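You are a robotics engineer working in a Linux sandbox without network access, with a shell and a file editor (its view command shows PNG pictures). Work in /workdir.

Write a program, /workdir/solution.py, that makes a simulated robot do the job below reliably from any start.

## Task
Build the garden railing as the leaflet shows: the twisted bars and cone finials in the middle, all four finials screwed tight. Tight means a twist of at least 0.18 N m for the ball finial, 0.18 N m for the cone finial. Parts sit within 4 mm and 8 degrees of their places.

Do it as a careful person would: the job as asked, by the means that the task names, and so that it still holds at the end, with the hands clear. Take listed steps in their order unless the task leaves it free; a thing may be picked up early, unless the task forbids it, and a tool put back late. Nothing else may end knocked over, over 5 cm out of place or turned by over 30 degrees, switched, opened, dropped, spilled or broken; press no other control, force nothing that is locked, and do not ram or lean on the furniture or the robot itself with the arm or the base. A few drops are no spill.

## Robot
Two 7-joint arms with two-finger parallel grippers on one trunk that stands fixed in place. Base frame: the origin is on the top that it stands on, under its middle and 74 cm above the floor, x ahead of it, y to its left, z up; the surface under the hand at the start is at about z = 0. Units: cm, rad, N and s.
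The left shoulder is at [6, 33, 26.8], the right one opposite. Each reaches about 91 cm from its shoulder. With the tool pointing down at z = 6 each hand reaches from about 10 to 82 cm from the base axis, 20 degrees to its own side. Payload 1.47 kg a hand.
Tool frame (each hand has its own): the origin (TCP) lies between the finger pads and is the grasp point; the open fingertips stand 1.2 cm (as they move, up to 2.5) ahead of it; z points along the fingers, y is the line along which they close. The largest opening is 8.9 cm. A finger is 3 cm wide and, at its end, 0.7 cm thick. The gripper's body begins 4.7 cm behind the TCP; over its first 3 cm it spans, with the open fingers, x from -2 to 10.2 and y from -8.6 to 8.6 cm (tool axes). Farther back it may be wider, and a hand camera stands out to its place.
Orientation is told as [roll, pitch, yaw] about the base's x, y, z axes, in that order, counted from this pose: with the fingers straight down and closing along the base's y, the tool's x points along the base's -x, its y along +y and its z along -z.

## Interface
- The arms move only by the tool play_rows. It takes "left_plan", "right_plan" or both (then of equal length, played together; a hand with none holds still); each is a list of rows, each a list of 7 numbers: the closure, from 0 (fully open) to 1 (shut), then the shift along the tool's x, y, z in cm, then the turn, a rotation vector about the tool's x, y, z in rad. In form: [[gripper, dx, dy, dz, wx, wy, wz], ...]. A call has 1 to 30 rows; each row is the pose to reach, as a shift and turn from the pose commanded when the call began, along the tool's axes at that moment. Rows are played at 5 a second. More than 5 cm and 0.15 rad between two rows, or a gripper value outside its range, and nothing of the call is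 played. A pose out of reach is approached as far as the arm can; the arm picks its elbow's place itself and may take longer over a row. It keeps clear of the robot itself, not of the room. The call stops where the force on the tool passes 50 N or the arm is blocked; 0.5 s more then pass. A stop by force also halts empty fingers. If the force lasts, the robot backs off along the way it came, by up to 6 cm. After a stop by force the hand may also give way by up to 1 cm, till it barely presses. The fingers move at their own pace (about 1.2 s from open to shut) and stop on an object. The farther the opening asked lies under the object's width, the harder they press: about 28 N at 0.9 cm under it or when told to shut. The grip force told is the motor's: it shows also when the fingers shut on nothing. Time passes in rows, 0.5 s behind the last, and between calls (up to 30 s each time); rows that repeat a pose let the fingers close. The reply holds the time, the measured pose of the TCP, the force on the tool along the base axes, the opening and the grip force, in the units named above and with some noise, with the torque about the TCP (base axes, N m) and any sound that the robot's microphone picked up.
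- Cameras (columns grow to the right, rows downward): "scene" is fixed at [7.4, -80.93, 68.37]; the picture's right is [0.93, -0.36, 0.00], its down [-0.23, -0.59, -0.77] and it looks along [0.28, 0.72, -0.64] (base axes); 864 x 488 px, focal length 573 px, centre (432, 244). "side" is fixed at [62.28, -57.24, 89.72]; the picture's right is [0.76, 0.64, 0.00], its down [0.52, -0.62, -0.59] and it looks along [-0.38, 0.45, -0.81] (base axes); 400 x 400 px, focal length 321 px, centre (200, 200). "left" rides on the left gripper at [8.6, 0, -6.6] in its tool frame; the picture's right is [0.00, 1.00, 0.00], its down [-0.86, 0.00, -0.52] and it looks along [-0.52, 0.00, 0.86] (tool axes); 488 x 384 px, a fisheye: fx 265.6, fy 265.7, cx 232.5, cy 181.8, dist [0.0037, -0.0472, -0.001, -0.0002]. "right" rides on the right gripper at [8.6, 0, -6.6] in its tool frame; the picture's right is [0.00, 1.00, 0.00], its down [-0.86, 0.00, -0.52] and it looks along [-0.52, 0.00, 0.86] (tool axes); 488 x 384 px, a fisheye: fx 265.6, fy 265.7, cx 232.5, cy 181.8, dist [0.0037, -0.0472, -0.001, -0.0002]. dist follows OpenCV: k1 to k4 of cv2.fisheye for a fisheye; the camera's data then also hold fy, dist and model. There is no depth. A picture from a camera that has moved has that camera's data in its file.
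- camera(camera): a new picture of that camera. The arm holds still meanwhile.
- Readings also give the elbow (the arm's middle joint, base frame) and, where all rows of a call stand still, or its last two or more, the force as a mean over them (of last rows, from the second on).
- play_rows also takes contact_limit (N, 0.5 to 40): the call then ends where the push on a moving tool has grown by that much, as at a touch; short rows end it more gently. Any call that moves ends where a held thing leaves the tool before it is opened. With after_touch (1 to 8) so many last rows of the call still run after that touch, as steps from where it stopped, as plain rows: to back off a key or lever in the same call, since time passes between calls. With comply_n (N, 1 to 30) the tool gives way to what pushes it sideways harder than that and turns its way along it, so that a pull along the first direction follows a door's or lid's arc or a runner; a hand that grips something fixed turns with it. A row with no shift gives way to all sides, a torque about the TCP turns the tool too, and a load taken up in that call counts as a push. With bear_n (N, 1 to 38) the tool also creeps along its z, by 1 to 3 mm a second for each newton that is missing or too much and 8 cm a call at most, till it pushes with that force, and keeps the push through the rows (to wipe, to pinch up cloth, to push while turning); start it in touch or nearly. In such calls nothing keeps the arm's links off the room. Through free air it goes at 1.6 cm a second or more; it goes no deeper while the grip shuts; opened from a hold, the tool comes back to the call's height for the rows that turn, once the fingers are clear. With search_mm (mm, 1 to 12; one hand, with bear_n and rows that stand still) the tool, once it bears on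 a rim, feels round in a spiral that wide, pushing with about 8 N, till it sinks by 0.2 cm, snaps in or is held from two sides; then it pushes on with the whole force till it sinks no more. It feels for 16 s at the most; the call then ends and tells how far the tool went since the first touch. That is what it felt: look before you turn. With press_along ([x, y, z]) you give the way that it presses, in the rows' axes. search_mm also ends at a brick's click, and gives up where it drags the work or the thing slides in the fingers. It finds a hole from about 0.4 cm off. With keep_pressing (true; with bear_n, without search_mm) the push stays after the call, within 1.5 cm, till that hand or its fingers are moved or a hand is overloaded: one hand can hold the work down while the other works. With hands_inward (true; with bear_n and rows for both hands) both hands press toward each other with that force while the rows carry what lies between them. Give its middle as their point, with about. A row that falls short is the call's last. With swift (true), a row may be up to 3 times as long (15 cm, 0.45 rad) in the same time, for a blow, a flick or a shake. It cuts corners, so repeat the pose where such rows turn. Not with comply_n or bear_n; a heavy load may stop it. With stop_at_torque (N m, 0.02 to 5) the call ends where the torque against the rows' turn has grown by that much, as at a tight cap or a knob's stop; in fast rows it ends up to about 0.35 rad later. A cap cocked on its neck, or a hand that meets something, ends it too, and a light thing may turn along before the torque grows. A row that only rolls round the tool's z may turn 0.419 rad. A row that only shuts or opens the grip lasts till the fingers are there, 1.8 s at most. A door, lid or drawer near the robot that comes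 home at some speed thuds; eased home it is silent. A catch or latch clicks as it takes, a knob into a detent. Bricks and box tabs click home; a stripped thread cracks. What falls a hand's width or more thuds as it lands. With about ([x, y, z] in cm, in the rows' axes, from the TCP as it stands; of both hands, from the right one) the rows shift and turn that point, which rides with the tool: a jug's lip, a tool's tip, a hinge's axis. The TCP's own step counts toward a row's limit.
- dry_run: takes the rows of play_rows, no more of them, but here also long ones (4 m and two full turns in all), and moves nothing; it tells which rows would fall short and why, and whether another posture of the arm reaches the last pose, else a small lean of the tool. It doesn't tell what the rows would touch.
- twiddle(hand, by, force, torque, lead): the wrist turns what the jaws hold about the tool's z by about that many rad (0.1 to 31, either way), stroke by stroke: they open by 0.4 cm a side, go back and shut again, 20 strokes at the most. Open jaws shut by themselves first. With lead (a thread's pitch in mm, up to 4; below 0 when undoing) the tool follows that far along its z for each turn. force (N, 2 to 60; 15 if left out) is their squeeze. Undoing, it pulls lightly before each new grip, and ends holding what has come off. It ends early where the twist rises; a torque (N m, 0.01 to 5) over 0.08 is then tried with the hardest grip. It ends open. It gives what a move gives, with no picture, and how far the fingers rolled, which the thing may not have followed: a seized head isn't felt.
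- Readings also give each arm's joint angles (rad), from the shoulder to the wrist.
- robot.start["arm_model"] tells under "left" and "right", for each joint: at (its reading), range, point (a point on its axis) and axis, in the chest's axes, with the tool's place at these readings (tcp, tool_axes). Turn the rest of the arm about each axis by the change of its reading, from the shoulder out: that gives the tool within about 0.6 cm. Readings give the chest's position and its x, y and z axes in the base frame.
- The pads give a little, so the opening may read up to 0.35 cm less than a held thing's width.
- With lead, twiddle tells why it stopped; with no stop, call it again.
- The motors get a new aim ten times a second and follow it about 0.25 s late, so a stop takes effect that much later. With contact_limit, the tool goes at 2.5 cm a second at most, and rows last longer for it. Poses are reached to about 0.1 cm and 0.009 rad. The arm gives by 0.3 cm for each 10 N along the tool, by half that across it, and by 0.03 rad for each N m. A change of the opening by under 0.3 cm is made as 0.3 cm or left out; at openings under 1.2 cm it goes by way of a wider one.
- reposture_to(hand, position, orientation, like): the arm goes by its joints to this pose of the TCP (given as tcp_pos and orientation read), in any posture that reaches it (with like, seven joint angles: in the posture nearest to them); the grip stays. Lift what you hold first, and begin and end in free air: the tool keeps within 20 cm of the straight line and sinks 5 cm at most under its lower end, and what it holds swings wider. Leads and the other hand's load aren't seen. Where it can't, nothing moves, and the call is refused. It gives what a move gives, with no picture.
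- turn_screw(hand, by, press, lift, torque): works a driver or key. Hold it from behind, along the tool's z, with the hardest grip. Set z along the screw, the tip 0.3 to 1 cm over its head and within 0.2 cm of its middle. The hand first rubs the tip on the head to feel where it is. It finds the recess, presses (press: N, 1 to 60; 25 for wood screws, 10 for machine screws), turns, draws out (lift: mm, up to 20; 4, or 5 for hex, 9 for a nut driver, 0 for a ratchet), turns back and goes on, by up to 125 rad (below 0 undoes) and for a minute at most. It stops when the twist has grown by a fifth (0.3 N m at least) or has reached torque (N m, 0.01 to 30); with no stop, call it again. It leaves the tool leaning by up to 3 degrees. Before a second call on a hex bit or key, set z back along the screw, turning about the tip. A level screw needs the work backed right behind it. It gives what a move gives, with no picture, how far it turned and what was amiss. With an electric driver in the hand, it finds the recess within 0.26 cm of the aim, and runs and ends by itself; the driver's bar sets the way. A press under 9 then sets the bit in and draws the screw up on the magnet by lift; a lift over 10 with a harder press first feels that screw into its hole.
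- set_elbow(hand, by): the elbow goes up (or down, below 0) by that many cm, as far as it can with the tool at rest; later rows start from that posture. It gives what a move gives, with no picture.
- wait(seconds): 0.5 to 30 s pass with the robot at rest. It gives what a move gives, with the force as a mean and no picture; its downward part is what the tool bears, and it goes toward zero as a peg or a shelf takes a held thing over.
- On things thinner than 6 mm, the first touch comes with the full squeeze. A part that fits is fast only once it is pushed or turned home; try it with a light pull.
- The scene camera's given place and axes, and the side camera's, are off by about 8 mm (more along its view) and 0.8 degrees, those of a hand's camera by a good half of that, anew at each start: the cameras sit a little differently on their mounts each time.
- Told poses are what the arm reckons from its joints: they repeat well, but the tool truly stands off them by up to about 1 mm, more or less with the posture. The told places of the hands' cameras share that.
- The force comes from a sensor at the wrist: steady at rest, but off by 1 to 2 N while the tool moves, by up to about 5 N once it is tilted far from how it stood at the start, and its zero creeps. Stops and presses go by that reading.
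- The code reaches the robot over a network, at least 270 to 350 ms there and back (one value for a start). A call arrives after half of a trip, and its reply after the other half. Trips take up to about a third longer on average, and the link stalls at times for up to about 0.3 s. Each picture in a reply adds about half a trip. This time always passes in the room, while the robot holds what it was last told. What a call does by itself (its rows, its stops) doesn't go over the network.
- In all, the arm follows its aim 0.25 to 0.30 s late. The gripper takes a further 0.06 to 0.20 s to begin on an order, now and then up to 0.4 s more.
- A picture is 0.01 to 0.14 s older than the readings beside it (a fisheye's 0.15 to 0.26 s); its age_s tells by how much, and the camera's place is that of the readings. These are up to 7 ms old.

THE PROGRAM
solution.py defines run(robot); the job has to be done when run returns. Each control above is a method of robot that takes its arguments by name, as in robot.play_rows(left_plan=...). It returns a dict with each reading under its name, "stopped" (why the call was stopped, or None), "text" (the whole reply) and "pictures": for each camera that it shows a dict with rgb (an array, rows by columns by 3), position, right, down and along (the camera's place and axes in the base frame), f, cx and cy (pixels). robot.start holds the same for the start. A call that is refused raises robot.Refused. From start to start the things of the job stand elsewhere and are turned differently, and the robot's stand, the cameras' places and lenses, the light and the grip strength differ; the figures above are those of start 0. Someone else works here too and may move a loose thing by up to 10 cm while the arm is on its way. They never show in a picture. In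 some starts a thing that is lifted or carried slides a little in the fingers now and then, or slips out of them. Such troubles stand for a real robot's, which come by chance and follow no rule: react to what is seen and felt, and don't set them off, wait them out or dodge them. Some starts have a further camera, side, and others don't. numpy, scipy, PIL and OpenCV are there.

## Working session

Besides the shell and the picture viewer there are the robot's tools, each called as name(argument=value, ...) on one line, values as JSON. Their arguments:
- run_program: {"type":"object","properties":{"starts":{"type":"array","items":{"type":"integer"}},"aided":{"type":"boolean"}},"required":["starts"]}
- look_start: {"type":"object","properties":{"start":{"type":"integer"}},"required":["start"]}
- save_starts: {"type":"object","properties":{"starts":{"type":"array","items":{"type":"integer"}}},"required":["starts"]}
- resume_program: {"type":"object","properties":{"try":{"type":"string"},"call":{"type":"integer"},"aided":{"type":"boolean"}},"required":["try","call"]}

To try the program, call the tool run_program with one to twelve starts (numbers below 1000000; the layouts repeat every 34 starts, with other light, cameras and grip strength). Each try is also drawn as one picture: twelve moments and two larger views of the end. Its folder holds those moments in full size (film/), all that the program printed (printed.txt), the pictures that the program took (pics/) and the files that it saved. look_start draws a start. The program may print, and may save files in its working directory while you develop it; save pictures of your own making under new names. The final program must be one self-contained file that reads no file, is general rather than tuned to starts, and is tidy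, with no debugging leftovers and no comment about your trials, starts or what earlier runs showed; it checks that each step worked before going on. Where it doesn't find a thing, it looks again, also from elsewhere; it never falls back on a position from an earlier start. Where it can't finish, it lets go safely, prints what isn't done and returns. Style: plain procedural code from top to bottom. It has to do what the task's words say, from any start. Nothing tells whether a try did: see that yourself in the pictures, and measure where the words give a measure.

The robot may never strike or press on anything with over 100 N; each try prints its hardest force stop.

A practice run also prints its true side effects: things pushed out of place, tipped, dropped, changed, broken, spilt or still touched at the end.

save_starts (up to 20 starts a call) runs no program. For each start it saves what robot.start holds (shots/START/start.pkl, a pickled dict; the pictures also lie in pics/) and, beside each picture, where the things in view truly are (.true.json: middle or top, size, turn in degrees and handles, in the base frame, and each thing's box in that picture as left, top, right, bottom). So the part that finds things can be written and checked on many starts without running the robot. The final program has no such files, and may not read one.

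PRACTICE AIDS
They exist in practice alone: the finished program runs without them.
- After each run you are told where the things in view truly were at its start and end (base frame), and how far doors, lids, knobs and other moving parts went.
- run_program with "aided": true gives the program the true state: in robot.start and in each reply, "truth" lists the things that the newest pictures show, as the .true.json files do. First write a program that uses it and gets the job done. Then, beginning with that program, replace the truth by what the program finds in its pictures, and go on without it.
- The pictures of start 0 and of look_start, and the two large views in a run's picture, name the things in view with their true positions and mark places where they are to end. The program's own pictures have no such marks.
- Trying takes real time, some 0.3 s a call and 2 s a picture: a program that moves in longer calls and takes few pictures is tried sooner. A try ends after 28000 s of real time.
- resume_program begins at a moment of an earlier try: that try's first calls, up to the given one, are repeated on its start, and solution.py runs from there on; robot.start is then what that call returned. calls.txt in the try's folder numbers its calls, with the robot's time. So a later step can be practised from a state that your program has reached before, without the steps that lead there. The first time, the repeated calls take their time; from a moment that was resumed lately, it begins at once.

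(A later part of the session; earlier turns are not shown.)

```bash
cd /workdir; sed -n 1,300p dev/p4_find.py
```

```text
# ---------------------------------------------------------------- the things on the table

def foot():
    return S["foot"]["pose"]


def of_kind(*kinds):
    return [thing for thing in S["things"] if thing["kind"] in kinds]


def built():
    return [thing for thing in S["things"] if "seat" in thing]


def loose(*kinds):
    return [thing for thing in of_kind(*kinds) if "seat" not in thing]


def besides(*things):
    return [thing for thing in S["things"] if not any(thing is left_out for left_out in things)]


def missing(kind):
    return COUNTS[kind] - len(of_kind(kind))


def lying(frame):
    return lean(frame) > 0.9


def middle_of(kind, frame):
    return apply(frame, (0, 0, MIDDLES[kind]))


def drawn(things):
    return [(SHAPES[thing["kind"]], thing["pose"]) for thing in things
            if thing["kind"] not in ("block", "rest") and thing["pose"] is not None]


def railing_shape():
    return joined([(SHAPES["foot"], np.eye(4))] + [(SHAPES[thing["kind"]], thing["seat"]) for thing in built()])


def move_foot(frame):
    S["foot"]["pose"] = frame
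    for thing in built():
        thing["pose"] = frame @ thing["seat"]


# ---------------------------------------------------------------- finding things in the pictures

CELL, CORNER = 0.5, np.array([-15.0, -90.0])
CELLS = CORNER + CELL * np.stack(np.indices((230, 330)), -1)
TINTS = ("iron", "copper", "brass", "wood", "paper", "light")
TINT_OF = {"knuckle": "copper", **dict.fromkeys(FINIALS, "brass"), **dict.fromkeys(BARS + RAILS, "iron")}
LEVELS = np.arange(0.6, 16)  # heights at which long parts are looked for
PERCHES = (2.3, 3.9, 5.5, 17.0, 20.8)  # heights of a round part that rests on another thing
TEMPLATES = {  # (tint, height, patch, weight) in the thing's own frame
    "foot": [("iron", 2.6, rectangle(15.5, 1.2), 0.5),
             *[("iron", 1.3, rectangle(1.1, 1.4, x, y), 0.125) for x in (-14, 14) for y in (-3.9, 3.9)],
             *[("iron", 1.3, rectangle(10.5, 0.7, 0, y), -0.4) for y in (-4, 4)],
             *[("iron", 1.3, rectangle(0.6, 4, x), -0.1) for x in (-17.8, 17.8)]],
    "block": [*[("light", 4, rectangle(10, 0.7, 0, y), 0.7) for y in (-2.7, 2.7)],
              *[("light", 4, rectangle(0.5, 3.2, x), 0.3) for x in (-9.6, 9.6)],
              *[("light", 4, rectangle(10, 0.5, 0, y), -0.7) for y in (-4.7, 4.7)],
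              *[("light", 4, rectangle(0.5, 3.2, x), -0.3) for x in (-11.5, 11.5)],
              ("wood", 4, rectangle(12, 5), 0.5), *[("iron", 9, rectangle(0.5, 0.5, x), 0.15) for x in BLOCK_X]],
    "leaflet": [("paper", 1.3, rectangle(20, 0.4, 0, -8.1), 0.4), ("wood", 0, rectangle(20, 0.6, 0, -10.9), 0.3),
                *[("paper", z, rectangle(0.5, 1.2, x, 0.7 * z - 9.5), 0.1) for z in (4, 9, 20) for x in (-20.2, 20.2)],
                *[("paper", z, rectangle(0.5, 1.2, x, 0.7 * z - 9.5), -0.1) for z in (4, 9, 20) for x in (-22.2, 22.2)]],
}
POSTURES = {"knuckle": (0, 1.22, 1.57), "ball": (0, 1.52), "cone": (0, 1.5, 1.76)}  # how far a round part leans at rest


def tints(view):
    """How much (0 to 255) each pixel looks like each material, judged against the wood of the table."""
    if "tints" not in view:
        logs = np.log(view["image"] + 6)
        tone = np.stack([logs[..., 1], logs[..., 0] - logs[..., 1], logs[..., 1] - logs[..., 2]], -1)
        seen = tone[::4, ::4][view["free"][::4, ::4] > 0]
        warmth = seen[:, 1] / 2 + seen[:, 2]
        wood = np.percentile(warmth, 80)
        for _ in range(3):
            near = abs(warmth - wood) < 0.12
            wood = np.median(warmth[near])
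        light, red, yellow = np.moveaxis(tone - np.median(seen[near], 0), -1, 0)
        grey, dark = np.clip(-(red / 2 + yellow + 0.08) / 0.17, 0, 1), np.clip(-(light + 0.45) / 0.4, 0, 1)
        copper, brass = np.clip((red - yellow / 4 - 0.07) / 0.12, 0, 1), np.clip((yellow - 1.3 * red - 0.12) / 0.15, 0, 1)
        paper, coloured = grey * np.clip((light + 0.15) / 0.3, 0, 1), np.maximum(copper, brass)
        iron = np.maximum(grey * np.clip((0.35 - light) / 0.3, 0, 1), dark) * (1 - coloured)
        shares = (iron, copper, brass, (1 - grey) * (1 - coloured), paper, np.clip(light / 1.2 + 0.5, 0, 1))
        view["tints"] = {tint: np.uint8(255 * share) for tint, share in zip(TINTS, shares)}
    return view["tints"]


def unblocked(view):
    """The view without the robot's own body and, once it is known, the leaflet."""
    balls = [(0, 0, 4, 5), (-3, 0, 10, 6), *[(-6, 0, z, 5) for z in range(16, 70, 7)]]
    for hand in HANDS:
        points, axes, tools = chain(hand, view["joints"][hand][None])
        centres, radii = link_spheres(points, axes)
        balls += [(*shoulder(hand)[:2], z, 5.8) for z in range(3, 34, 4)] + list(np.column_stack([centres[0], radii]))
        if hand != view["hand"]:
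            balls += [(*apply(tools[0], (2, 0, z)), 8.5) for z in (-2, -10, -20)]
    balls = np.array(balls)
    out = balls[:, :3] - view["eye"][:3, 3]
    limits = np.sqrt(np.maximum((out ** 2).sum(1) - balls[:, 3] ** 2, 0))
    sight = rays(view, np.stack(np.indices(view["free"].shape)[::-1], -1)[2::4, 2::4])
    hidden = cv2.resize(np.uint8((sight @ out.T > limits).any(-1)), view["free"].shape[::-1], interpolation=cv2.INTER_NEAREST)
    tints(view)
    return without(dict(view, free=view["free"] & (1 - hidden)), drawn(of_kind("leaflet")))


def over_table(view):
    """The view without what lies beyond the table's edges."""
    sight = rays(view, np.stack(np.indices(view["free"].shape)[::-1], -1)[2::4, 2::4])
    spots = view["eye"][:3, 3] + sight * view["eye"][2, 3] / np.maximum(-sight[..., 2:], 0.01)
    inside = cv2.resize(np.uint8(on_table(spots, 1)), view["free"].shape[::-1], interpolation=cv2.INTER_NEAREST)
    return dict(view, free=view["free"] & inside)


def charter(views):
    """Returns chart(tint, height): the tint on a level plane, as the mean of the views, in cells."""
    charts = {}

    def chart(tint, height):
        if height not in charts:
            points = np.dstack([CELLS, np.full(CELLS.shape[:2], height)])
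            seen, totals = 0, np.zeros((len(TINTS), *CELLS.shape[:2]), np.float32)
            for view in views:
                pixels = project(view, points)
                weight = np.float32(sample(view["free"], pixels) * 1600.0 / ((points - view["eye"][:3, 3]) ** 2).sum(2))
                seen, totals = seen + weight, totals + [weight * sample(view["tints"][each], pixels) for each in TINTS]
            charts[height] = dict(zip(TINTS, totals / 255 / (seen + 0.1)), seen=seen)
            charts[height]["light"] = 1.2 * (charts[height]["light"] - 0.5 * seen / (seen + 0.1))
        return charts[height][tint]

    return chart


def patch_mask(polygon, frame, size, corner):
    corners = (apply(frame, level(polygon, 0))[:, 1::-1] - corner[::-1]) / CELL
    fine = cv2.fillPoly(np.zeros(np.array(size) * 3, np.float32), [np.int32(np.round((corners * 3 + 1) * 16))], 1, cv2.LINE_8, 4)
    return cv2.resize(fine, size[::-1], interpolation=cv2.INTER_AREA)


def match(chart, template, turns=np.pi, count=60):
    """The level pose on the table at which a template fits the charts best, and its score."""
    reach = int(max(np.hypot(*np.array(patch).T).max() for _, _, patch, _ in template) / CELL) + 2
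    best = (None, -np.inf)
    for yaw in np.arange(count) * turns / count:
        kernels = {}
        for tint, height, patch, weight in template:
            mask = patch_mask(patch, flat_pose(0, 0, 0, yaw), (2 * reach + 1,) * 2, np.full(2, -reach * CELL))
            kernels[tint, height] = kernels.get((tint, height), 0) + mask * weight / mask.sum()
        score = sum(cv2.filter2D(chart(*key), -1, kernel, borderType=cv2.BORDER_CONSTANT) for key, kernel in kernels.items())
        cell = np.unravel_index(np.argmax(np.where(on_table(CELLS), score, -9)), score.shape)
        if score[cell] > best[1]:
            best = (flat_pose(*CELLS[cell], 0, yaw), float(score[cell]))
    return best


def on_table(points, margin=0):
    far, right, left = S["edges"]
    return (points[..., 0] > -10) & (points[..., 0] < far - margin) & (points[..., 1] > right + margin) & (points[..., 1] < left - margin)


def table_edges(chart):
    """Where the table ends ahead of the robot, to its right and to its left."""
    seen = np.minimum(chart("seen", 0), 0.3)
    wood, edges = chart("wood", 0) * seen, []
    for axis, band, start, step in ((0, slice(90, 270), 120, 1), (1, slice(40, 160), 110, -1), (1, slice(40, 160), 250, 1)):
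        share = np.moveaxis(wood, axis, 0)[:, band].sum(1) / (np.moveaxis(seen, axis, 0)[:, band].sum(1) + 1e-6)
        bare = np.flatnonzero(share[start::step] < 0.4)
        edges.append(CORNER[axis] + CELL * (start + step * (bare[0] if len(bare) else len(share[start::step]))))
    return edges


def nearest_views(views, point, count):
    """The views that show the point best."""
    def badness(view):
        around = point + np.array([(0, 0, 0), (2, 0, 0), (-2, 0, 0), (0, 2, 0), (0, -2, 0)])
        hidden = 1 - sample(view["free"], project(view, around)[None]).mean()
        return norm(view["eye"][:3, 3] - point) * (1 + 4 * hidden)
    return sorted(views, key=badness)[:count]


def overlap(views, kind, frame):
    """How well a part's silhouettes agree with the pixels of its colour there (intersection over union)."""
    both = either = 1e-6
    for view in views:
        mask = silhouette(view, apply(frame, SHAPES[kind]["points"]), SHAPES[kind])
        x, y, width, height = cv2.boundingRect(mask)
        rim = int(0.8 * view["f"] / norm(view["eye"][:3, 3] - middle_of(kind, frame))) + 1
        window = np.s_[max(y - rim, 0):y + height + rim, max(x - rim, 0):x + width + rim]
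        mask, tint = mask[window], tints(view)[TINT_OF[kind]][window] / 255
        free = view["free"][window] * cv2.dilate(mask, np.ones((2 * rim + 1,) * 2, np.uint8))
        both, either = both + (np.minimum(mask, tint) * free).sum(), either + (np.maximum(mask, tint) * free).sum()
    return both / either


def lowest(kind, frame):
    return apply(frame, SHAPES[kind]["points"])[:, 2].min()


def grounded(kind, frame):
    return raised(frame, -lowest(kind, frame))


def refit(kind, frame, views, reaches=(8, 5, 3, 2, 2), anyhow=False):
    """Fits a resting thing anew, as it rests or else anyhow. Returns its pose and the quality."""
    model, about = SHAPES[kind], flat_pose(*middle_of(kind, frame), heading(frame[:3, 0]))
    if kind in RAILS:
        spread = (0.7, 0.7, 0.7, 0.3, 0.05, 0.1) if anyhow else (0.7, 0.7, 0.2, 0.1, 0.02, 0.1)
    elif kind in BARS and lean(frame) < 0.3:
        spread = (0.7, 0.7, 0.7 * anyhow, 0.03, 0.03, 0.3 if anyhow else 0.01)
        about = pose(apply(frame, (0, 0, 2)))
        model = dict(model, points=np.maximum(model["points"], (-1, -1, BLOCK_TOP - BLOCK_FLOOR)))
    else:
        about = flat_pose(*middle_of(kind, frame), heading(frame[:3, 2]))
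        spread = (0.7, 0.7, 0.5 * anyhow, 0, 0.15 * anyhow, 0.2 * (kind not in PROFILES or lean(frame) > 0.1))
    return fit_pose(views, model, frame, spread, reaches, about)


def judged(kind, frame, views, reaches=(5, 3, 2, 2), anyhow=False):
    """Fits a part anew. Returns (score, kind, pose)."""
    frame, quality = refit(kind, frame, views, reaches, anyhow)
    share = 0.7 if kind in PROFILES else 0.4
    return share * overlap(views, kind, frame) + (1 - share) * quality, kind, raised(frame, max(-lowest(kind, frame), 0))


def best_of(entries):
    return max(entries, key=lambda entry: entry[0])


def perched(points):
    """Whether a round part with its middle at these points could rest on or against another thing."""
    return box_distance(fixtures(loose(*PROFILES)), points) < 1.9


def identify_round(kinds, spot, views):
    """Which of the round parts lies or stands at the spot, and how. Returns (score, kind, pose)."""
    found, anyhow = [], bool(perched(spot[None])[0])
    for kind in kinds:
        for tilt in POSTURES[kind] + (0.6, 2.3)[:anyhow * (1 + (kind in FINIALS))]:
            frames = [flat_pose(*spot, yaw) @ pose(axes=turn((0, tilt, 0))) @ pose((0, 0, -MIDDLES[kind]))
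                      for yaw in np.arange(12 if tilt else 1) * np.pi / 6]
            frames = [raised(grounded(kind, frame), max(spot[2] - 1.45, 0)) for frame in frames]
            frames.sort(key=lambda frame: -overlap(views, kind, frame))
            for frame in frames[:1] + [frame for frame in frames if frame[:2, 2] @ frames[0][:2, 2] < -0.15][:1]:
                if spot[2] < 2 and tilt in POSTURES[kind]:
                    found.append(judged(kind, frame, views))
                if anyhow:
                    score, _, frame = judged(kind, frame, views, anyhow=True)
                    found.append((score - 0.03, kind, frame))
    debug("identify", spot, [(kind[0] + str(round(lean(frame), 1)), round(float(score), 2)) for score, kind, frame in sorted(found, key=lambda e: -e[0])[:4]])
    return best_of(found)


def identify_long(kinds, line, views):
    """Which of the bars or rails lies or stands along the line (middle, direction), and how. Returns (score, kind, pose)."""
    middle, along = line[0], line[1] * np.copysign(1, line[1][2])
    axes = pose(middle, turn(UP * heading(along)) @ turn((0, -np.arcsin(along[2]), 0)))
    if kinds[0] in RAILS:
        guesses = [(kind, axes @ pose((0, 0, 0), turn((roll, 0, 0))) @ pose((0, 0, -0.4)))
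                   for kind in kinds for roll in (0, 0.7, -0.7, 1.57, -1.57, 3.14)[:4 if kind == "straight" else 6]]
    else:
        guesses = [(kinds[-1], axes @ pose(axes=turn((0, end * np.pi / 2, 0))) @ flat_pose(0, 0, -reach, spin))
                   for end in (1, -1)[:1 + (along[2] < 0.8)] for reach in (5, 7, 9) for spin in (0, 0.8)[:1 + (along[2] > 0.8)]]
    found = [judged(kind, frame, views, (6, 4, 3, 2), True) for kind, frame in guesses]
    frame = best_of(found)[2]
    found += [judged(kind, frame @ pose(np.array([1, 0, 0] if kind in RAILS else [0, 0, 0.5]) * shift), views, anyhow=True)
              for kind in kinds for shift in (-2.5, 0, 2.5)]
    debug("identify", middle, along, [(kind[:2] + str(round(lean(frame), 1)), round(float(score), 2)) for score, kind, frame in sorted(found, key=lambda e: -e[0])[:6]])
    return best_of(found)


def identify(kinds, frame, views):
    """Which of these parts is near the pose of the first, and how it rests. Returns (score, kind, pose)."""
    middle = middle_of(kinds[0], frame)
    if kinds[0] in PROFILES:
        return identify_round(kinds, np.r_[middle[:2], 1.3 + lowest(kinds[0], frame)], views)
    return identify_long(kinds, (middle, frame[:3, 0 if kinds[0] in RAILS else 2]), views)


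def blobs(chart, tint):
    """Places in space where the charts show a round part of this tint, the clearest first."""
    found = []
    for height in (1.3, *PERCHES):
        allowed = on_table(CELLS, 1) & (height < 2 or perched(np.dstack([CELLS, np.full(CELLS.shape[:2], height)])))
        values = cv2.GaussianBlur(chart(tint, height) * np.minimum(chart("seen", height) + 0.3, 1), (0, 0), 1.2) * allowed
        while values.max() > 0.2 and len(found) < 60:
            spot, strength = CELLS[np.unravel_index(values.argmax(), values.shape)], values.max()
            for _ in range(3):
                weight = np.maximum(values - 0.4 * strength, 0) * (np.linalg.norm(CELLS - spot, axis=2) < 2.6)
                spot = (CELLS * weight[..., None]).sum((0, 1)) / weight.sum()
            found.append((strength - 0.04 * (height > 2), np.r_[spot, height]))
            values[np.linalg.norm(CELLS - spot, axis=2) < 3.0] = 0
```

```bash
cd /workdir; sed -n 300,561p dev/p4_find.py
```

```text
            values[np.linalg.norm(CELLS - spot, axis=2) < 3.0] = 0
    return [spot for _, spot in sorted(found, key=lambda entry: -entry[0])]


def clearest_line(chart, length, flank):
    """The (middle, direction) of the line in space that shows iron best, with none beside it; None if there is none."""
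    seen = np.stack([chart("seen", height) for height in LEVELS], -1)
    volume = (np.stack([chart("iron", height) for height in LEVELS], -1) * seen + 0.2) / (seen + 0.7)
    corner, cell = np.r_[CORNER, LEVELS[0]], np.array([CELL, CELL, 1])
    seeds = corner + cell * np.argwhere((volume > 0.5) & (volume - cv2.blur(volume, (11, 11)) > 0.2))
    if len(seeds) < 5:
        return None
    ends = seeds[S["dice"].integers(len(seeds), size=(200000, 2))]
    ends = ends[abs(np.linalg.norm(ends[:, 0] - ends[:, 1], axis=1) - 0.6 * length) < 0.4 * length][:4000]
    best = None
    for blur in (2, 2, 1, 1, 0.5, 0.5, 0.3, 0.2) if len(ends) else ():
        middles, ways = ends.mean(1), ends[:, 1] - ends[:, 0]
        ways /= np.linalg.norm(ways, axis=1)[:, None]
        points = middles[:, None] + ways[:, None] * np.linspace(-length / 2, length / 2, 16)[:, None]
        across = np.cross(ways, (0.01, 0, 1))
        across *= flank / np.linalg.norm(across, axis=1)[:, None]
        on, *beside = [map_coordinates(volume, ((points + side * across[:, None] - corner) / cell).T, order=1, mode="nearest").mean(0)
                       for side in (0, 1, -1)]
        scores = on - np.maximum(*beside) - np.maximum(0.4 - points[..., 2].min(1), 0)
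        order = np.argsort(-scores)[:40]
        best = (middles[order[0]], ways[order[0]]) if scores[order[0]] > 0.25 else None
        ends = np.repeat(points[order][:, [0, -1]], 50, 0)
        ends[1:] += S["dice"].normal(size=ends[1:].shape) * blur * S["dice"].random((len(ends) - 1, 1, 1))
    return best


def find_parts(kinds, views, mistakes):
    """Adds what the views show of the missing parts of these kinds, leaving out the mistaken finds."""
    mistakes = list(mistakes)
    for _ in range(sum(map(missing, kinds)) + 3):
        short = [kind for kind in kinds if missing(kind)]
        if not short:
            break
        alike = [thing for thing in S["things"] + mistakes if TINT_OF.get(thing["kind"], "iron") == TINT_OF[short[0]]]
        clear = [without(view, drawn(alike)) for view in views]
        if short[0] in PROFILES:
            clue = next(iter(blobs(charter(clear), TINT_OF[short[0]])), None)
        else:
            clue = clearest_line(charter(clear), *((26, 2.8) if short[0] in RAILS else (13, 2)))
        if clue is None:
            break
        near = nearest_views([without(view, drawn(S["things"])) for view in views], clue if short[0] in PROFILES else clue[0], 5)
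        score, kind, frame = (identify_round if short[0] in PROFILES else identify_long)(short, clue, near)
        debug("found", kind, round(score, 2), middle_of(kind, frame), round(lean(frame), 2))
        (S["things"] if score > 0.5 else mistakes).append({"kind": kind, "pose": frame})


def find_block(chart, views):
    frame, score = match(chart, TEMPLATES["block"])
    frame, quality = refit("block", facing_as(frame, S["block"]["pose"]), nearest_views(views, frame[:3, 3], 5))
    debug("block", round(score, 2), round(quality, 2))
    if score > 0.6:
        S["block"]["pose"] = frame
        S["things"].append(S["block"])


def facing_as(frame, before):
    """The pose of a long thing whose ends are alike, with its x pointing the way it did before."""
    return frame @ flat_pose(0, 0, 0, np.pi * (frame[:3, 0] @ before[:3, 0] < 0))


def fit_in_block(kind, x, views):
    near = nearest_views(views, S["block"]["pose"][:3, 3], 4)
    return refit(kind, S["block"]["pose"] @ pose((x, 0, BLOCK_FLOOR)), near, (8, 6, 4, 3, 2, 2))


def find_standing_bars(views):
    for x, kind in zip(BLOCK_X, S["block"]["bars"]):
        frame, quality = fit_in_block(kind, x, views)
        debug("bar", kind, x, round(quality, 2))
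        if quality > 0.45 and missing(kind) and all(apart(frame, bar["pose"])[0] > 2 for bar in loose(*BARS)):
            S["things"].append({"kind": kind, "pose": frame})


def calibrate(views):
    """Fits the foot, how differently the two arms reckon its place, and the mounts of both hand cameras to the views."""
    clear, start = [without(view, drawn(besides(S["foot"]))) for view in views], foot()

    def arrange(x):
        changes = dict(zip(HANDS, x[6:].reshape(2, 6)))
        frames = {hand: shifted(nudged(start, (x[0], x[1], 0, 0, 0, x[2])), side * x[3:6]) for hand, side in zip(HANDS, (1, -1))}
        return [(dict(view, eye=nudged(view["told"], S["mount"][view["hand"]] + changes[view["hand"]])), frames[view["hand"]])
                for view in clear]

    x, quality = fit(arrange, SHAPES["foot"], [1, 1, 0.1] + [0.02] * 3 + ([0.4] * 3 + [0.01] * 3) * 2, (10, 7, 5, 3, 2, 2))
    debug("calibrate", len(views), x, round(quality, 2))
    if quality < 0.6:
        raise Astray("the foot rail is not in the same place in all pictures")
    move_foot(nudged(start, (x[0], x[1], 0, 0, 0, x[2])))
    for hand, change in zip(HANDS, x[6:].reshape(2, 6)):
        S["mount"][hand] = S["mount"][hand] + change
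    for view in views:
        remount(view)


def fit_railing(views, start, reaches=(8, 5, 3, 2, 2)):
    """Fits the foot with all that is built on it, and keeps the result if it is good. Returns whether it is."""
    views = [without(view, drawn(besides(S["foot"], *built()))) for view in views]
    frame, quality = fit_pose(views, railing_shape(), start, (0.5, 0.5, 0, 0, 0, 0.03), reaches)
    debug("railing", (inverse(foot()) @ frame)[:2, 3], round(quality, 2))
    if quality > 0.4:
        move_foot(frame)
    return quality > 0.4


def find_railing(views):
    """Finds the railing near its last place, or else anywhere in the views. Returns whether it is found."""
    if not fit_railing(views, foot()):
        frame, _ = match(charter([unblocked(view) for view in views]), TEMPLATES["foot"])
        return fit_railing(views, facing_as(frame, foot()))
    return True


# ---------------------------------------------------------------- looking round

OVERVIEW = [(26, 6, 0.0), (50, 18, 0.6), (34, 22, 1.57), (46, 10, 3.14)]  # x, y and yaw of the left hand
UNSEEN = (pose((70, 0, 0)), (49, 200, 27), 0)  # where things may stand as long as none is known


def fence(far, right, left):
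    """Walls ahead of the robot and at its sides."""
    return [(pose((far + 50, 0, 50)), (50, 300, 100), 0), (pose((0, max(left, 47) + 50, 50)), (300, 50, 100), 0),
            (pose((0, min(right, -47) - 50, 50)), (300, 50, 100), 0)]


def view_from(hand, tools):
    """A list with the picture from the best of these (tool pose, cost) pairs, or an empty one."""
    employ(hand)
    ranked = choose(hand, [{"path": [tool], "cost": cost} for tool, cost in tools], gap_now(hand), stances=STANCES[:3])
    return [look(hand)] if go(ranked, least=0.8, tries=4) else []


def view_of(point, distances, yaws, pitches):
    """A list with one picture of the point, by either hand; earlier distances, yaws and pitches are preferred."""
    tools = [(facing(point, distance, yaw, pitch), 0.5 * (a + c) + 0.25 * b)
             for a, distance in enumerate(distances) for b, yaw in enumerate(yaws) for c, pitch in enumerate(pitches)]
    for hand in (S["busy"], other(S["busy"])):
        ranked = choose(hand, [{"path": [tool], "cost": cost} for tool, cost in tools], OPEN, alone=True, stances=STANCES[:1])
        views = any(option["room"] > 1 for option in ranked) and view_from(hand, tools)
        if views:
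            return views
    return []


def overview():
    """Pictures of the whole table, taken from above all that may stand on it."""
    views, room = [], S["room"]
    S["room"] = [UNSEEN, *room]
    label("over")
    for hand in (S["busy"], other(S["busy"])):
        side = 1 if hand == "left" else -1
        for x, y, yaw in OVERVIEW:
            views += view_from(hand, [(tool_pose((x, side * y, 42), side * (yaw + more), 0.1), abs(more)) for more in (0, 0.3, -0.3)])
    S["room"] = room
    if len(views) < 3:
        raise Stuck("the hands cannot get to where the table is seen")
    return views


def foot_views():
    """Close pictures of the foot from many sides, by both hands."""
    views, middle = [], foot()[:3, 3] + 2 * UP
    label("cal")
    for hand in (S["busy"], other(S["busy"])):
        side, bearing = (1 if hand == "left" else -1), heading(middle - shoulder(hand))
        for yaw, pitch, roll, right in ((0.9, 0.5, 0, 0.35), (0.9, -0.1, 0, -0.3), (2.3, 0.3, 0.35, 0), (3.7, 0.55, 0, -0.3),
                                        (3.7, 0, 0, 0.3), (5.2, 0.3, -0.35, 0)):
            views += view_from(hand, [(facing(middle, distance, bearing + side * (yaw + more), pitch, roll, right), abs(more) + distance / 10)
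                                      for more in (0, 0.3, -0.3) for distance in (26, 30, 35, 41)])
    return views


def find_missing(views, mistakes=()):
    views = [unblocked(view) for view in views]
    if not of_kind("block"):
        find_block(charter([without(view, drawn([S["foot"], *built()])) for view in views]), views)
    if of_kind("block"):
        find_standing_bars([without(view, drawn(built())) for view in views])
    views = [over_table(view) for view in views]
    for kinds in (RAILS, BARS, ("knuckle",), FINIALS):
        find_parts(kinds, views, mistakes)


def take_stock(views):
    """Finds all loose things anew."""
    S["things"] = [*of_kind("foot", "leaflet", "rest"), *built()]
    find_missing(views)


def tell_bars_apart(views):
    """Looks at the block from both sides to learn which two of its holes hold the twisted bars."""
    label("block")
    frame = S["block"]["pose"]
    for side in (1, -1):
        yaws = heading(side * frame[:3, 1]) + np.array([0, 0.4, -0.4, 0.8, -0.8])
        views = views + view_of(frame[:3, 3] + 9 * UP, (27, 32, 38), yaws, (-0.2, 0.1))
    twist = [fit_in_block("twisted", x, views)[1] - fit_in_block("plain", x, views)[1] for x in BLOCK_X]
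    debug("twist", np.array(twist))
    S["block"]["bars"] = ["twisted" if amount >= sorted(twist)[2] else "plain" for amount in twist]
    return views


def complete_stock(views, needed):
    """Takes stock; as long as a needed kind is short, looks more closely at one part of the table after another."""
    take_stock(views)
    far, right, left = S["edges"]
    spots = [np.array([x, y, 0]) for x in np.arange(6, far, 22) for y in np.linspace(right + 10, left - 10, 5)]
    while spots and any(map(missing, needed)):
        seen = charter([unblocked(view) for view in views])("seen", 1.3)
        spots.sort(key=lambda spot: np.median(seen[np.linalg.norm(CELLS - spot[:2], axis=2) < 12]))
        label("more")
        debug("short of", [kind for kind in COUNTS if missing(kind)])
        for spot in spots[:5]:
            views = views + view_of(spot, (38, 46, 54), np.arange(8) * np.pi / 4, (0.3, -0.1))
        del spots[:5]
        find_missing(views)
    debug("stock", " ".join(f"{thing['kind'][:3]}{thing['pose'][:3, 3].round(1)}{'L' * lying(thing['pose'])}" for thing in besides(*built())))


def first_survey():
    """Finds the room, the foot and the loose things, and how the hand cameras sit on their mounts."""
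    links = np.vstack([link_spheres(*chain(hand, joints_now(hand)[None])[:2])[0][0] for hand in HANDS])
    S.update(things=[], edges=(100, -90, 75), block={"kind": "block", "pose": np.eye(4), "bars": BARS * 2})
    S["room"] = [UNSEEN, *fence(max(68, links[:, 0].max() + 16), links[:, 1].min() - 14, links[:, 1].max() + 14)]
    for hand in ("right", "left", "right"):
        park(hand)
    S["room"] = fence(68, 0, 0)
    views = overview()
    clear = [unblocked(view) for view in views]
    frame, score = match(charter(clear), TEMPLATES["leaflet"], 2 * np.pi, 120)
    if score > 0.6:
        S["things"].append({"kind": "leaflet", "pose": frame})
    chart = charter([unblocked(view) for view in views])
    S["edges"] = table_edges(chart)
    S["foot"] = {"kind": "foot", "pose": match(chart, TEMPLATES["foot"])[0]}
    S["things"].append(S["foot"])
    calibrate(views)
    for leaflet in of_kind("leaflet"):
        leaflet["pose"] = refit("leaflet", leaflet["pose"], views)[0]
    take_stock(views)
    S["room"] = fence(*S["edges"])
    views += foot_views()
    calibrate(views)
    complete_stock(views, COUNTS)
    if not of_kind("block"):
        raise Astray("the bars are not found")
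    take_stock(tell_bars_apart(views))
    S["things"] += [{"kind": "rest", "pose": flat_pose(*rail["pose"][:2, 3], 0, heading(rail["pose"][:3, 0]))}
                    for rail in of_kind("straight") if rail["pose"][2, 3] > 0.6]


def survey(kind):
    """Looks the table over again after something has moved."""
    views = overview()
    if not find_railing(views):
        raise Astray("the railing is not found")
    complete_stock(views, [kind])
```

```bash
cd /workdir; sed -n 1,340p dev/p5_steps.py
```

```text
# ---------------------------------------------------------------- planning a carry

STEPS = [("twisted", -4.0), ("twisted", 4.0), ("plain", -12.0), ("plain", 12.0), ("straight", 0.0),
         *[("knuckle", x) for x in SOCKET_X], ("scrolled", 0.0),
         ("cone", -4.0), ("cone", 4.0), ("ball", -12.0), ("ball", 12.0)]
NAMES = {"twisted": "twisted bar", "plain": "plain bar", "straight": "straight rail", "scrolled": "scrolled rail",
         "knuckle": "knuckle", "cone": "cone finial", "ball": "ball finial"}
PIN_TOP, THREAD_START = SOCKET_FLOOR + BAR_LENGTH, 20.0
SEAT_Z = {"twisted": 1.2, "plain": 1.2, "straight": 14.7, "knuckle": 15.5, "scrolled": 18.5, "cone": 19.3, "ball": 19.3}
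GRIPS = {  # height of the gripped point on the upright part, its width there, and how far the fingertips go past it
    "twisted": (12.85, 1.2, 0.63), "plain": (12.85, 1.2, 0.63), "straight": (0.4, 2.4, 1.0), "scrolled": (0.4, 2.4, 1.0),
    "knuckle": (1.5, 2.7, 1.2), "ball": (2.55, 2.7, 0.65), "cone": (2.2, 2.58, 1.2)}
SYMMETRY = {"twisted": 4, "plain": 4, "straight": 2, "scrolled": 2, "knuckle": 12, "ball": 12, "cone": 12}
TWIST = 0.26  # N m to which the finials are screwed
TURNING_TIPS = {"cone": 21.0, "ball": 21.9}  # height of the fingertips while they screw; at a ball they pass over the scroll
SLANTS = [  # grips on a lying round part: (tilt along it, side of the camera, roll round it, skew in plan, cost)
    *[(tilt, side, 0, 0, 0) for tilt, side in ((0, 1), (0, -1), (0.4, -1), (0.56, -1), (0.5, 1), (0.95, 1), (1.05, 1), (1.15, 1))],
    *[(tilt, side, roll, skew, 1 + 4 * abs(roll) + 3 * abs(skew))
      for tilt, side, roll, skew in product((0, 0.55, -0.55), (1, -1), (0, 0.35, -0.35, 0.55, -0.55), (0, 0.6, -0.6))
      if tilt < 0 or roll or skew]]


def entry_z(kind):
    return SOCKET_TOP if kind in BARS else PIN_TOP


def hover_z(kind):
    return entry_z(kind) + 1.3 + SLIP * (kind in BARS) + 1.5 * (kind in RAILS)


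def spins(count):
    return np.arange(count) * 2 * np.pi / count


def grip_on(point, axes, width, bite):
    """The tool pose that has the point between the pads, with the fingertips clear of the table."""
    tool = pose(point, axes) @ pose((0.6 * axes[2, 0], 0, bite - tip_ahead(width)))
    tips = apply(tool, level(rectangle(1.5, width / 2 + 0.7), tip_ahead(width)))
    return raised(tool, max(0.13 - tips[:, 2].min(), 0))


def holds(kind, frame):
    """Ways to hold a part. Each has the tool poses that take it so, and for each the part's pose in the tool frame."""
    height, width, bite = GRIPS[kind]
    ways = []
    if kind in RAILS and lean(frame) > 0.2:
        tools = [grip_on(middle_of(kind, frame), tool_pose((0, 0, 0), heading(frame[:3, 0]) + spin)[:3, :3], width, 1.5) for spin in spins(2)]
        ways = [{"helds": [inverse(tool) @ frame], "tools": [tool], "cost": 0.0} for tool in tools]
        width = 2.4 * abs(frame[2, 2]) + RAIL_THICK * abs(frame[2, 1])
    elif not lying(frame):
        for tilt in (0, 0.2, -0.2) if kind in RAILS else (0, 0.3, -0.3, 0.6, -0.6):
            turned = [frame @ flat_pose(0, 0, 0, spin) for spin in spins(SYMMETRY[kind])]
            tools = [grip_on(apply(own, (0, 0, height)), own[:3, :3] @ turn((0, tilt, 0)) @ DOWNWARD, width, bite) for own in turned]
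            ways.append({"helds": [inverse(tool) @ own for tool, own in zip(tools, turned)], "tools": tools, "cost": 4 * abs(tilt)})
    else:
        slants = SLANTS
        if kind in BARS:
            height, slants = 13.1 if kind == "twisted" else 10, [(tilt, 1, 0, 0, 0) for tilt in (0.55, 0.8, 1.0)]
        for tilt, side, roll, skew, cost in slants:
            for end in [frame, frame @ pose((0, 0, KNUCKLE_HIGH), DOWNWARD)][:1 + (kind == "knuckle" and not cost)]:
                point = apply(end, (0, 0, height))
                end = pose(point, turn(skew * UP) @ end[:3, :3]) @ pose((0, 0, -height))
                level_axes = tool_pose((0, 0, 0), heading(end[:3, 2]), tilt)[:3, :3] * (side, side, 1)
                tool = grip_on(point, turn(roll * end[:3, 2]) @ level_axes, width, 1.1)
                own = inverse(tool) @ end
                spin = heading(own[1, :2]) - np.pi / 2
                ways.append({"helds": [own @ flat_pose(0, 0, 0, spin - wrap(spin, np.pi / 2) * (kind in BARS))], "tools": [tool],
                             "cost": cost, "skew": skew})
    return [dict(way, kind=kind, height=height, width=width, open=width + play_room, cost=way["cost"] + extra)
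            for play_room, extra in ((2.6, 0), (1.3, 3)) for way in ways if not (extra and way.get("skew"))]


def approach(tool):
    """Tool poses from which a thing is looked at and then taken."""
    return [raised(tool @ pose((0, 0, -5)), 3), tool @ pose((0, 0, -3)), tool]


def sightings(tool):
    """Tool poses from which the seat shows on either side of the held part."""
    across = tool[:3, 1]
    back = np.cross(across, UP) * np.sign(np.cross(across, UP) @ (tool[:3, 0] + 0.5 * tool[:3, 2]))
    return [shifted(tool, -2.5 * back + side * 3.0 * across) for side in (1, -1)]


def seatings(kind, held, x):
    """Tool paths that show the seat from both sides, and then bring the held part into it."""
    if kind in FINIALS and held[2, 2] > -0.99 or kind in RAILS and abs(held[1, 2]) > 0.2:
        return []
    options = []
    for spin in spins(SYMMETRY[kind]):
        seat = foot() @ flat_pose(x, 0, THREAD_START if kind in FINIALS else SEAT_Z[kind], spin)
        seated = seat @ inverse(held)
        above = raised(seated, hover_z(kind) - seat[2, 3])
        strokes = [seated @ flat_pose(0, 0, 0, angle) for angle in (0.9, -0.9) if kind in FINIALS]
        options.append({"path": [*sightings(above), above, *strokes, seated], "spin": spin,
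                        "cost": 0.5 * abs(np.cos(spin)) * (kind not in RAILS)})
    return options


def settings(held, places):
    """Tool paths that set a held part down at one of the (pose, cost) places; a steep tool leaves it leaning a little."""
    options = []
    for frame, cost in places:
        tool = max([frame @ flat_pose(0, 0, 0, spin) @ inverse(held) for spin in spins(1 + lying(frame))], key=lambda tool: -tool[2, 2])
        extra = max(lean(tool @ pose(axes=DOWNWARD)) - (1.12 if tool[2, 0] > 0 else 0.56), 0)
        if extra < 0.14:
            hinge = np.cross(tool[:3, 2], -UP)
            tip = pose(frame[:3, 3] + UP * 1.15 * np.sin(extra), turn(hinge / max(norm(hinge), 1e-9) * extra))
            tool = tip @ shifted(tool, -frame[:3, 3])
            options.append({"path": [raised(tool, 4), tool @ pose((0, 0, -4)), tool], "cost": cost + 5 * extra, "frame": frame})
    return options


def plan_carry(thing, places, deliveries):
    """Hands and holds with which the thing can be taken at one of the (pose, cost) places, and delivered; best first."""
    plans = []
    by_hold = zip(*[holds(thing["kind"], frame) for frame, _ in places])
    for same in sorted(by_hold, key=lambda same: same[0]["cost"]):
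        hold = same[0]
        if any(plan["sure"] and plan["cost"] < hold["cost"] for plan in plans):
            break
        paths = deliveries(hold["helds"][0])
        grips = [{"path": approach(tool), "held": held, "cost": cost, "frame": frame}
                 for each, (frame, cost) in zip(same, places) for tool, held in zip(each["tools"], each["helds"])]
        for hand in HANDS if paths else ():
            takes = roomy(choose(hand, grips, hold["open"], skip=[thing, *of_kind("rest")], alone=True))
            gives = takes and roomy(choose(hand, paths, hold["width"] + 1, skip=[thing], alone=True))
            if gives:
                sure = all(best["room"] > 0.55 and not best["flip"] and not failures(hand, best) for best in (takes[0], gives[0]))
                plans.append(dict(hold, hand=hand, takes=takes, sure=sure,
                                  score=takes[0]["score"] + gives[0]["score"] - hold["cost"] - 0.5 * (hand != S["busy"])))
    return sorted(plans, key=lambda plan: -plan["score"])


def roomy(ranked):
    return [option for option in ranked if option["room"] > 0]


def free_places(thing, rest):
    """Places on free parts of the table, with their costs, for the thing resting in this pose."""
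    far, right, left = S["edges"]
    spots = np.array([(a, b, 1.5) for a in np.arange(14, min(far, 80) - 8, 4) for b in np.arange(right + 10, left - 9, 4)])
    room = box_distance(fixtures([thing]) + column("left") + column("right"), spots)
    reach = np.min([abs(np.linalg.norm((spots - shoulder(hand))[:, :2], axis=1) - 40) for hand in HANDS], 0)
    cost = np.linalg.norm(spots - thing["pose"][:3, 3], axis=1) / 25 - np.minimum(room, 12) / 3 + reach / 20
    cost += 100 * ((room < 4.5) | (reach > 19))
    body, places = load_spheres(thing["kind"], rest), []
    while len(places) < 80 and cost.min() < 50:
        k = cost.argmin()
        frames = [flat_pose(*spots[k, :2], 0, spin) for spin in spins(12)]
        places += [(frame @ rest, cost[k]) for frame in frames
                   if (box_distance(fixtures([thing]), apply(frame, body[:, :3])) - body[:, 3]).min() > 2.5]
        cost[np.linalg.norm(spots - spots[k], axis=1) < 9] = 100
    return [(frame, price - places[0][1]) for frame, price in places]


def good_places(thing, rest, deliveries):
    """The free places from which the thing, resting in this pose, is best taken on, and the least score of doing so."""
    places = free_places(thing, rest)
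    symmetric = thing["kind"] in PROFILES and not lying(rest)
    plans = plan_carry(thing, [(frame, 0) for frame, _ in places[::12 if symmetric else 1]], deliveries) if places else []
    least = plans[0]["score"] - 1 if plans else -np.inf
    good = [take["frame"] for plan in plans for take in plan["takes"] if plan["score"] - plan["takes"][0]["score"] + take["score"] > least]
    return [(frame, cost) for frame, cost in places
            if any(apart(frame, each)[0] < 0.1 and (symmetric or apart(frame, each)[1] < 0.1) for each in good)], least


def plan_stopover(thing, to_seat, to_beat):
    """Plans that put the thing down where it is taken on better: upright or, if that is awkward, lying as it does."""
    kind, here, middle = thing["kind"], [(thing["pose"], 0)], middle_of(thing["kind"], thing["pose"])
    as_it_is = shifted(thing["pose"], (-middle[0], -middle[1], -apply(thing["pose"], SHAPES[kind]["points"])[:, 2].min()))
    upright, then = good_places(thing, np.eye(4), to_seat)
    if kind in RAILS:
        upright = [(frame @ flat_pose(0, 0, 0, -heading(as_it_is[:3, 0])) @ as_it_is, cost) for frame, cost in upright]
    plans = [dict(plan, places=upright, score=min(plan["score"], then) - 1.5)
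             for plan in plan_carry(thing, here, lambda held: settings(held, upright))[:1]]
    if kind in PROFILES and lying(as_it_is) and max([to_beat] + [plan["score"] for plan in plans]) < 2:
        places, next_then = good_places(thing, as_it_is, lambda held: settings(held, upright))
        plans += [dict(plan, places=places, score=min(plan["score"], min(next_then, then) - 1.5) - 1.5)
                  for plan in plan_carry(thing, here, lambda held: settings(held, places) if abs(held[2, 2]) < 0.7 else [])[:1]]
    return plans


def plan_step(kind, x):
    """Chooses a part and how to carry it: to its seat or else, to be taken better next, to a place on the table."""
    def to_seat(held):
        return seatings(kind, held, x)

    things = sorted(loose(kind), key=lambda thing: norm(thing["pose"][:3, 3] - apply(foot(), (x, 0, 0))))
    plans = [(thing, plan) for thing in things for plan in plan_carry(thing, [(thing["pose"], 0)], to_seat)[:1]]
    for thing in things if kind not in BARS else ():
        to_beat = max([plan["score"] for _, plan in plans], default=-np.inf)
        if to_beat < 3:
            plans += [(thing, plan) for plan in plan_stopover(thing, to_seat, to_beat)]
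    if not plans:
        raise Stuck(f"neither hand can bring a {NAMES[kind]} to its place")
    return max(plans, key=lambda pair: pair[1]["score"])


# ---------------------------------------------------------------- taking a part and setting it down

def recognise(thing, view):
    """Fits the thing in a close picture. Returns whether it is there as thought, and rests as thought."""
    kind, before = thing["kind"], thing["pose"]
    views = [without(view, drawn(besides(thing)))]
    frame, quality = refit(kind, before, views, (10, 6, 4, 3, 2, 2))
    if quality == 0:
        frame, quality = refit(kind, before, [view], (6, 4, 3, 2, 2))
    share = overlap(views, kind, frame) if kind in PROFILES else 1
    debug("refit", kind, frame[:3, 3] - before[:3, 3], round(lean(frame), 2), round(quality, 2), round(share, 2))
    if quality > 0.4 and share > 0.65:
        thing["pose"] = frame
        return True
    if kind in PROFILES:
        spots = [spot for spot in peaks(charter([unblocked(views[0])])(TINT_OF[kind], 1.3), outside([]), 4, 0.3)
                 if norm(spot - middle_of(kind, before)) < 6]
        for score, _, frame in [identify([kind], spot, views) for spot in spots[:1]]:
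            if score > 0.7:
                thing["pose"] = frame
                return False
    raise Astray(f"the {NAMES[kind]} is not where it was")


def withdraw(hand, by):
    slide(hand, S["aim"][hand] @ pose((0, 0, -3)), step=1.0)
    slide(hand, raised(S["aim"][hand], by))


def take(thing, plan):
    """Grips the thing and lifts it. Returns the hold, or None if it has to be planned anew."""
    hand, kind = plan["hand"], thing["kind"]
    employ(hand)
    set_gap(hand, plan["open"])
    option = go(plan["takes"])
    if option is None:
        return None
    label("take " + kind)
    own = inverse(thing["pose"]) @ option["path"][-1]
    for k in range(2):
        if slide(hand, approach(thing["pose"] @ own)[k], contact_limit=8):
            return None
        if not (k and kind in BARS and not lying(thing["pose"]) or recognise(thing, look(hand))):
            return None
    tr(kind, thing["pose"][:3, 3])
    grip = thing["pose"] @ own
    grip = raised(grip, max(0.13 - apply(grip, level(rectangle(1.5, plan["width"] / 2 + 0.7), tip_ahead(plan["width"])))[:, 2].min(), 0))
    blocked = slide(hand, raised(grip, 0.8), step=0.5, contact_limit=5) or slide(hand, grip, step=0.2, contact_limit=4)
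    if blocked and apart(tool_now(hand), grip)[0] > 0.45 or abs(set_gap(hand, 0) - plan["width"]) > 0.45:
        say("bad grip", hand)
        blame(option)
        set_gap(hand, plan["open"])
        withdraw(hand, 3)
        return None
    say("grip", hand)
    deeper = (tool_now(hand)[2, 3] - (thing["pose"] @ own)[2, 3]) * UP
    S["hold"] = dict(plan, thing=thing, source=tool_now(hand), held=shifted(option["held"], -grip[:3, :3].T @ deeper))
    way = thing["pose"][:3, 2] if kind in BARS and not lying(thing["pose"]) else UP
    S["hold"]["stood"], thing["pose"] = thing["pose"], None
    slide(hand, shifted(grip, way * (5.5 + SLIP * (kind in BARS))), step=1.0)
    check_hold()
    return S["hold"]


def check_hold():
    if gap_now(S["hold"]["hand"]) < 0.4:
        raise Astray(f"the {NAMES[S['hold']['kind']]} has left the fingers")


def carry(hold, options):
    """Takes the held part to the first pose of the best option, and returns that."""
    load = load_spheres(hold["kind"], hold["held"])
    option = go(choose(hold["hand"], options, hold["width"] + 1), load)
    if option is None:
        raise Astray(f"there is no way for the {NAMES[hold['kind']]}")
    return option


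def release(hold, by=2.6):
    set_gap(hold["hand"], hold["width"] + by)
    S["hold"] = None


def land(hold, tool):
    """Lowers the held part onto the table or block, where it rests with the tool at this pose, and lets go."""
    hand = hold["hand"]
    if not slide(hand, raised(tool, 0.9), step=0.3, contact_limit=4):
        slide(hand, raised(tool, -0.4), step=0.08, contact_limit=2.5)
    say(f"landed {tool_now(hand)[2, 3] - tool[2, 3]:.2f}", hand)
    check_hold()
    release(hold)
    withdraw(hand, 4)


def set_down(hold):
    label("set " + hold["kind"])
    option = carry(hold, settings(hold["held"], hold["places"]))
    land(hold, option["path"][-1])
    frame = option["frame"]
    hold["thing"]["pose"] = flat_pose(*frame[:2, 3], 0, heading(frame[:3, 0])) if hold["kind"] in RAILS else frame


def give_back():
    """Puts what is still in the fingers back where it was taken, or else down where the hand is."""
    hold = S["hold"]
    if hold is None:
        return
    hand = hold["hand"]
    try:
        check_hold()
        carry(hold, [{"path": [raised(hold["source"], 5.5 + SLIP), hold["source"]], "cost": 0}])
        if hold["kind"] in BARS and not lying(hold["stood"]):
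            enter(hold, hold["stood"], BLOCK_TOP)
            lower(hold, BLOCK_FLOOR - 0.4, 0.2, 5)
        else:
            land(hold, hold["source"])
    except Astray:
        if gap_now(hand) > 0.4:
            slide(hand, raised(S["aim"][hand], -held_height(hold)), step=0.3, contact_limit=4)
    if S["hold"]:
        release(hold)
        withdraw(hand, 4)


# ---------------------------------------------------------------- putting a part in its place

def held_pose(hold):
    return tool_now(hold["hand"]) @ hold["held"]


def held_height(hold):
    return held_pose(hold)[2, 3]


def lower(hold, height, step=0.08, limit=2.5):
    """Lowers the held part till its foot is at this height. Returns whether it touched something before."""
    hand = hold["hand"]
    touched = slide(hand, raised(S["aim"][hand], height - held_height(hold)), step=step, contact_limit=limit)
    check_hold()
```

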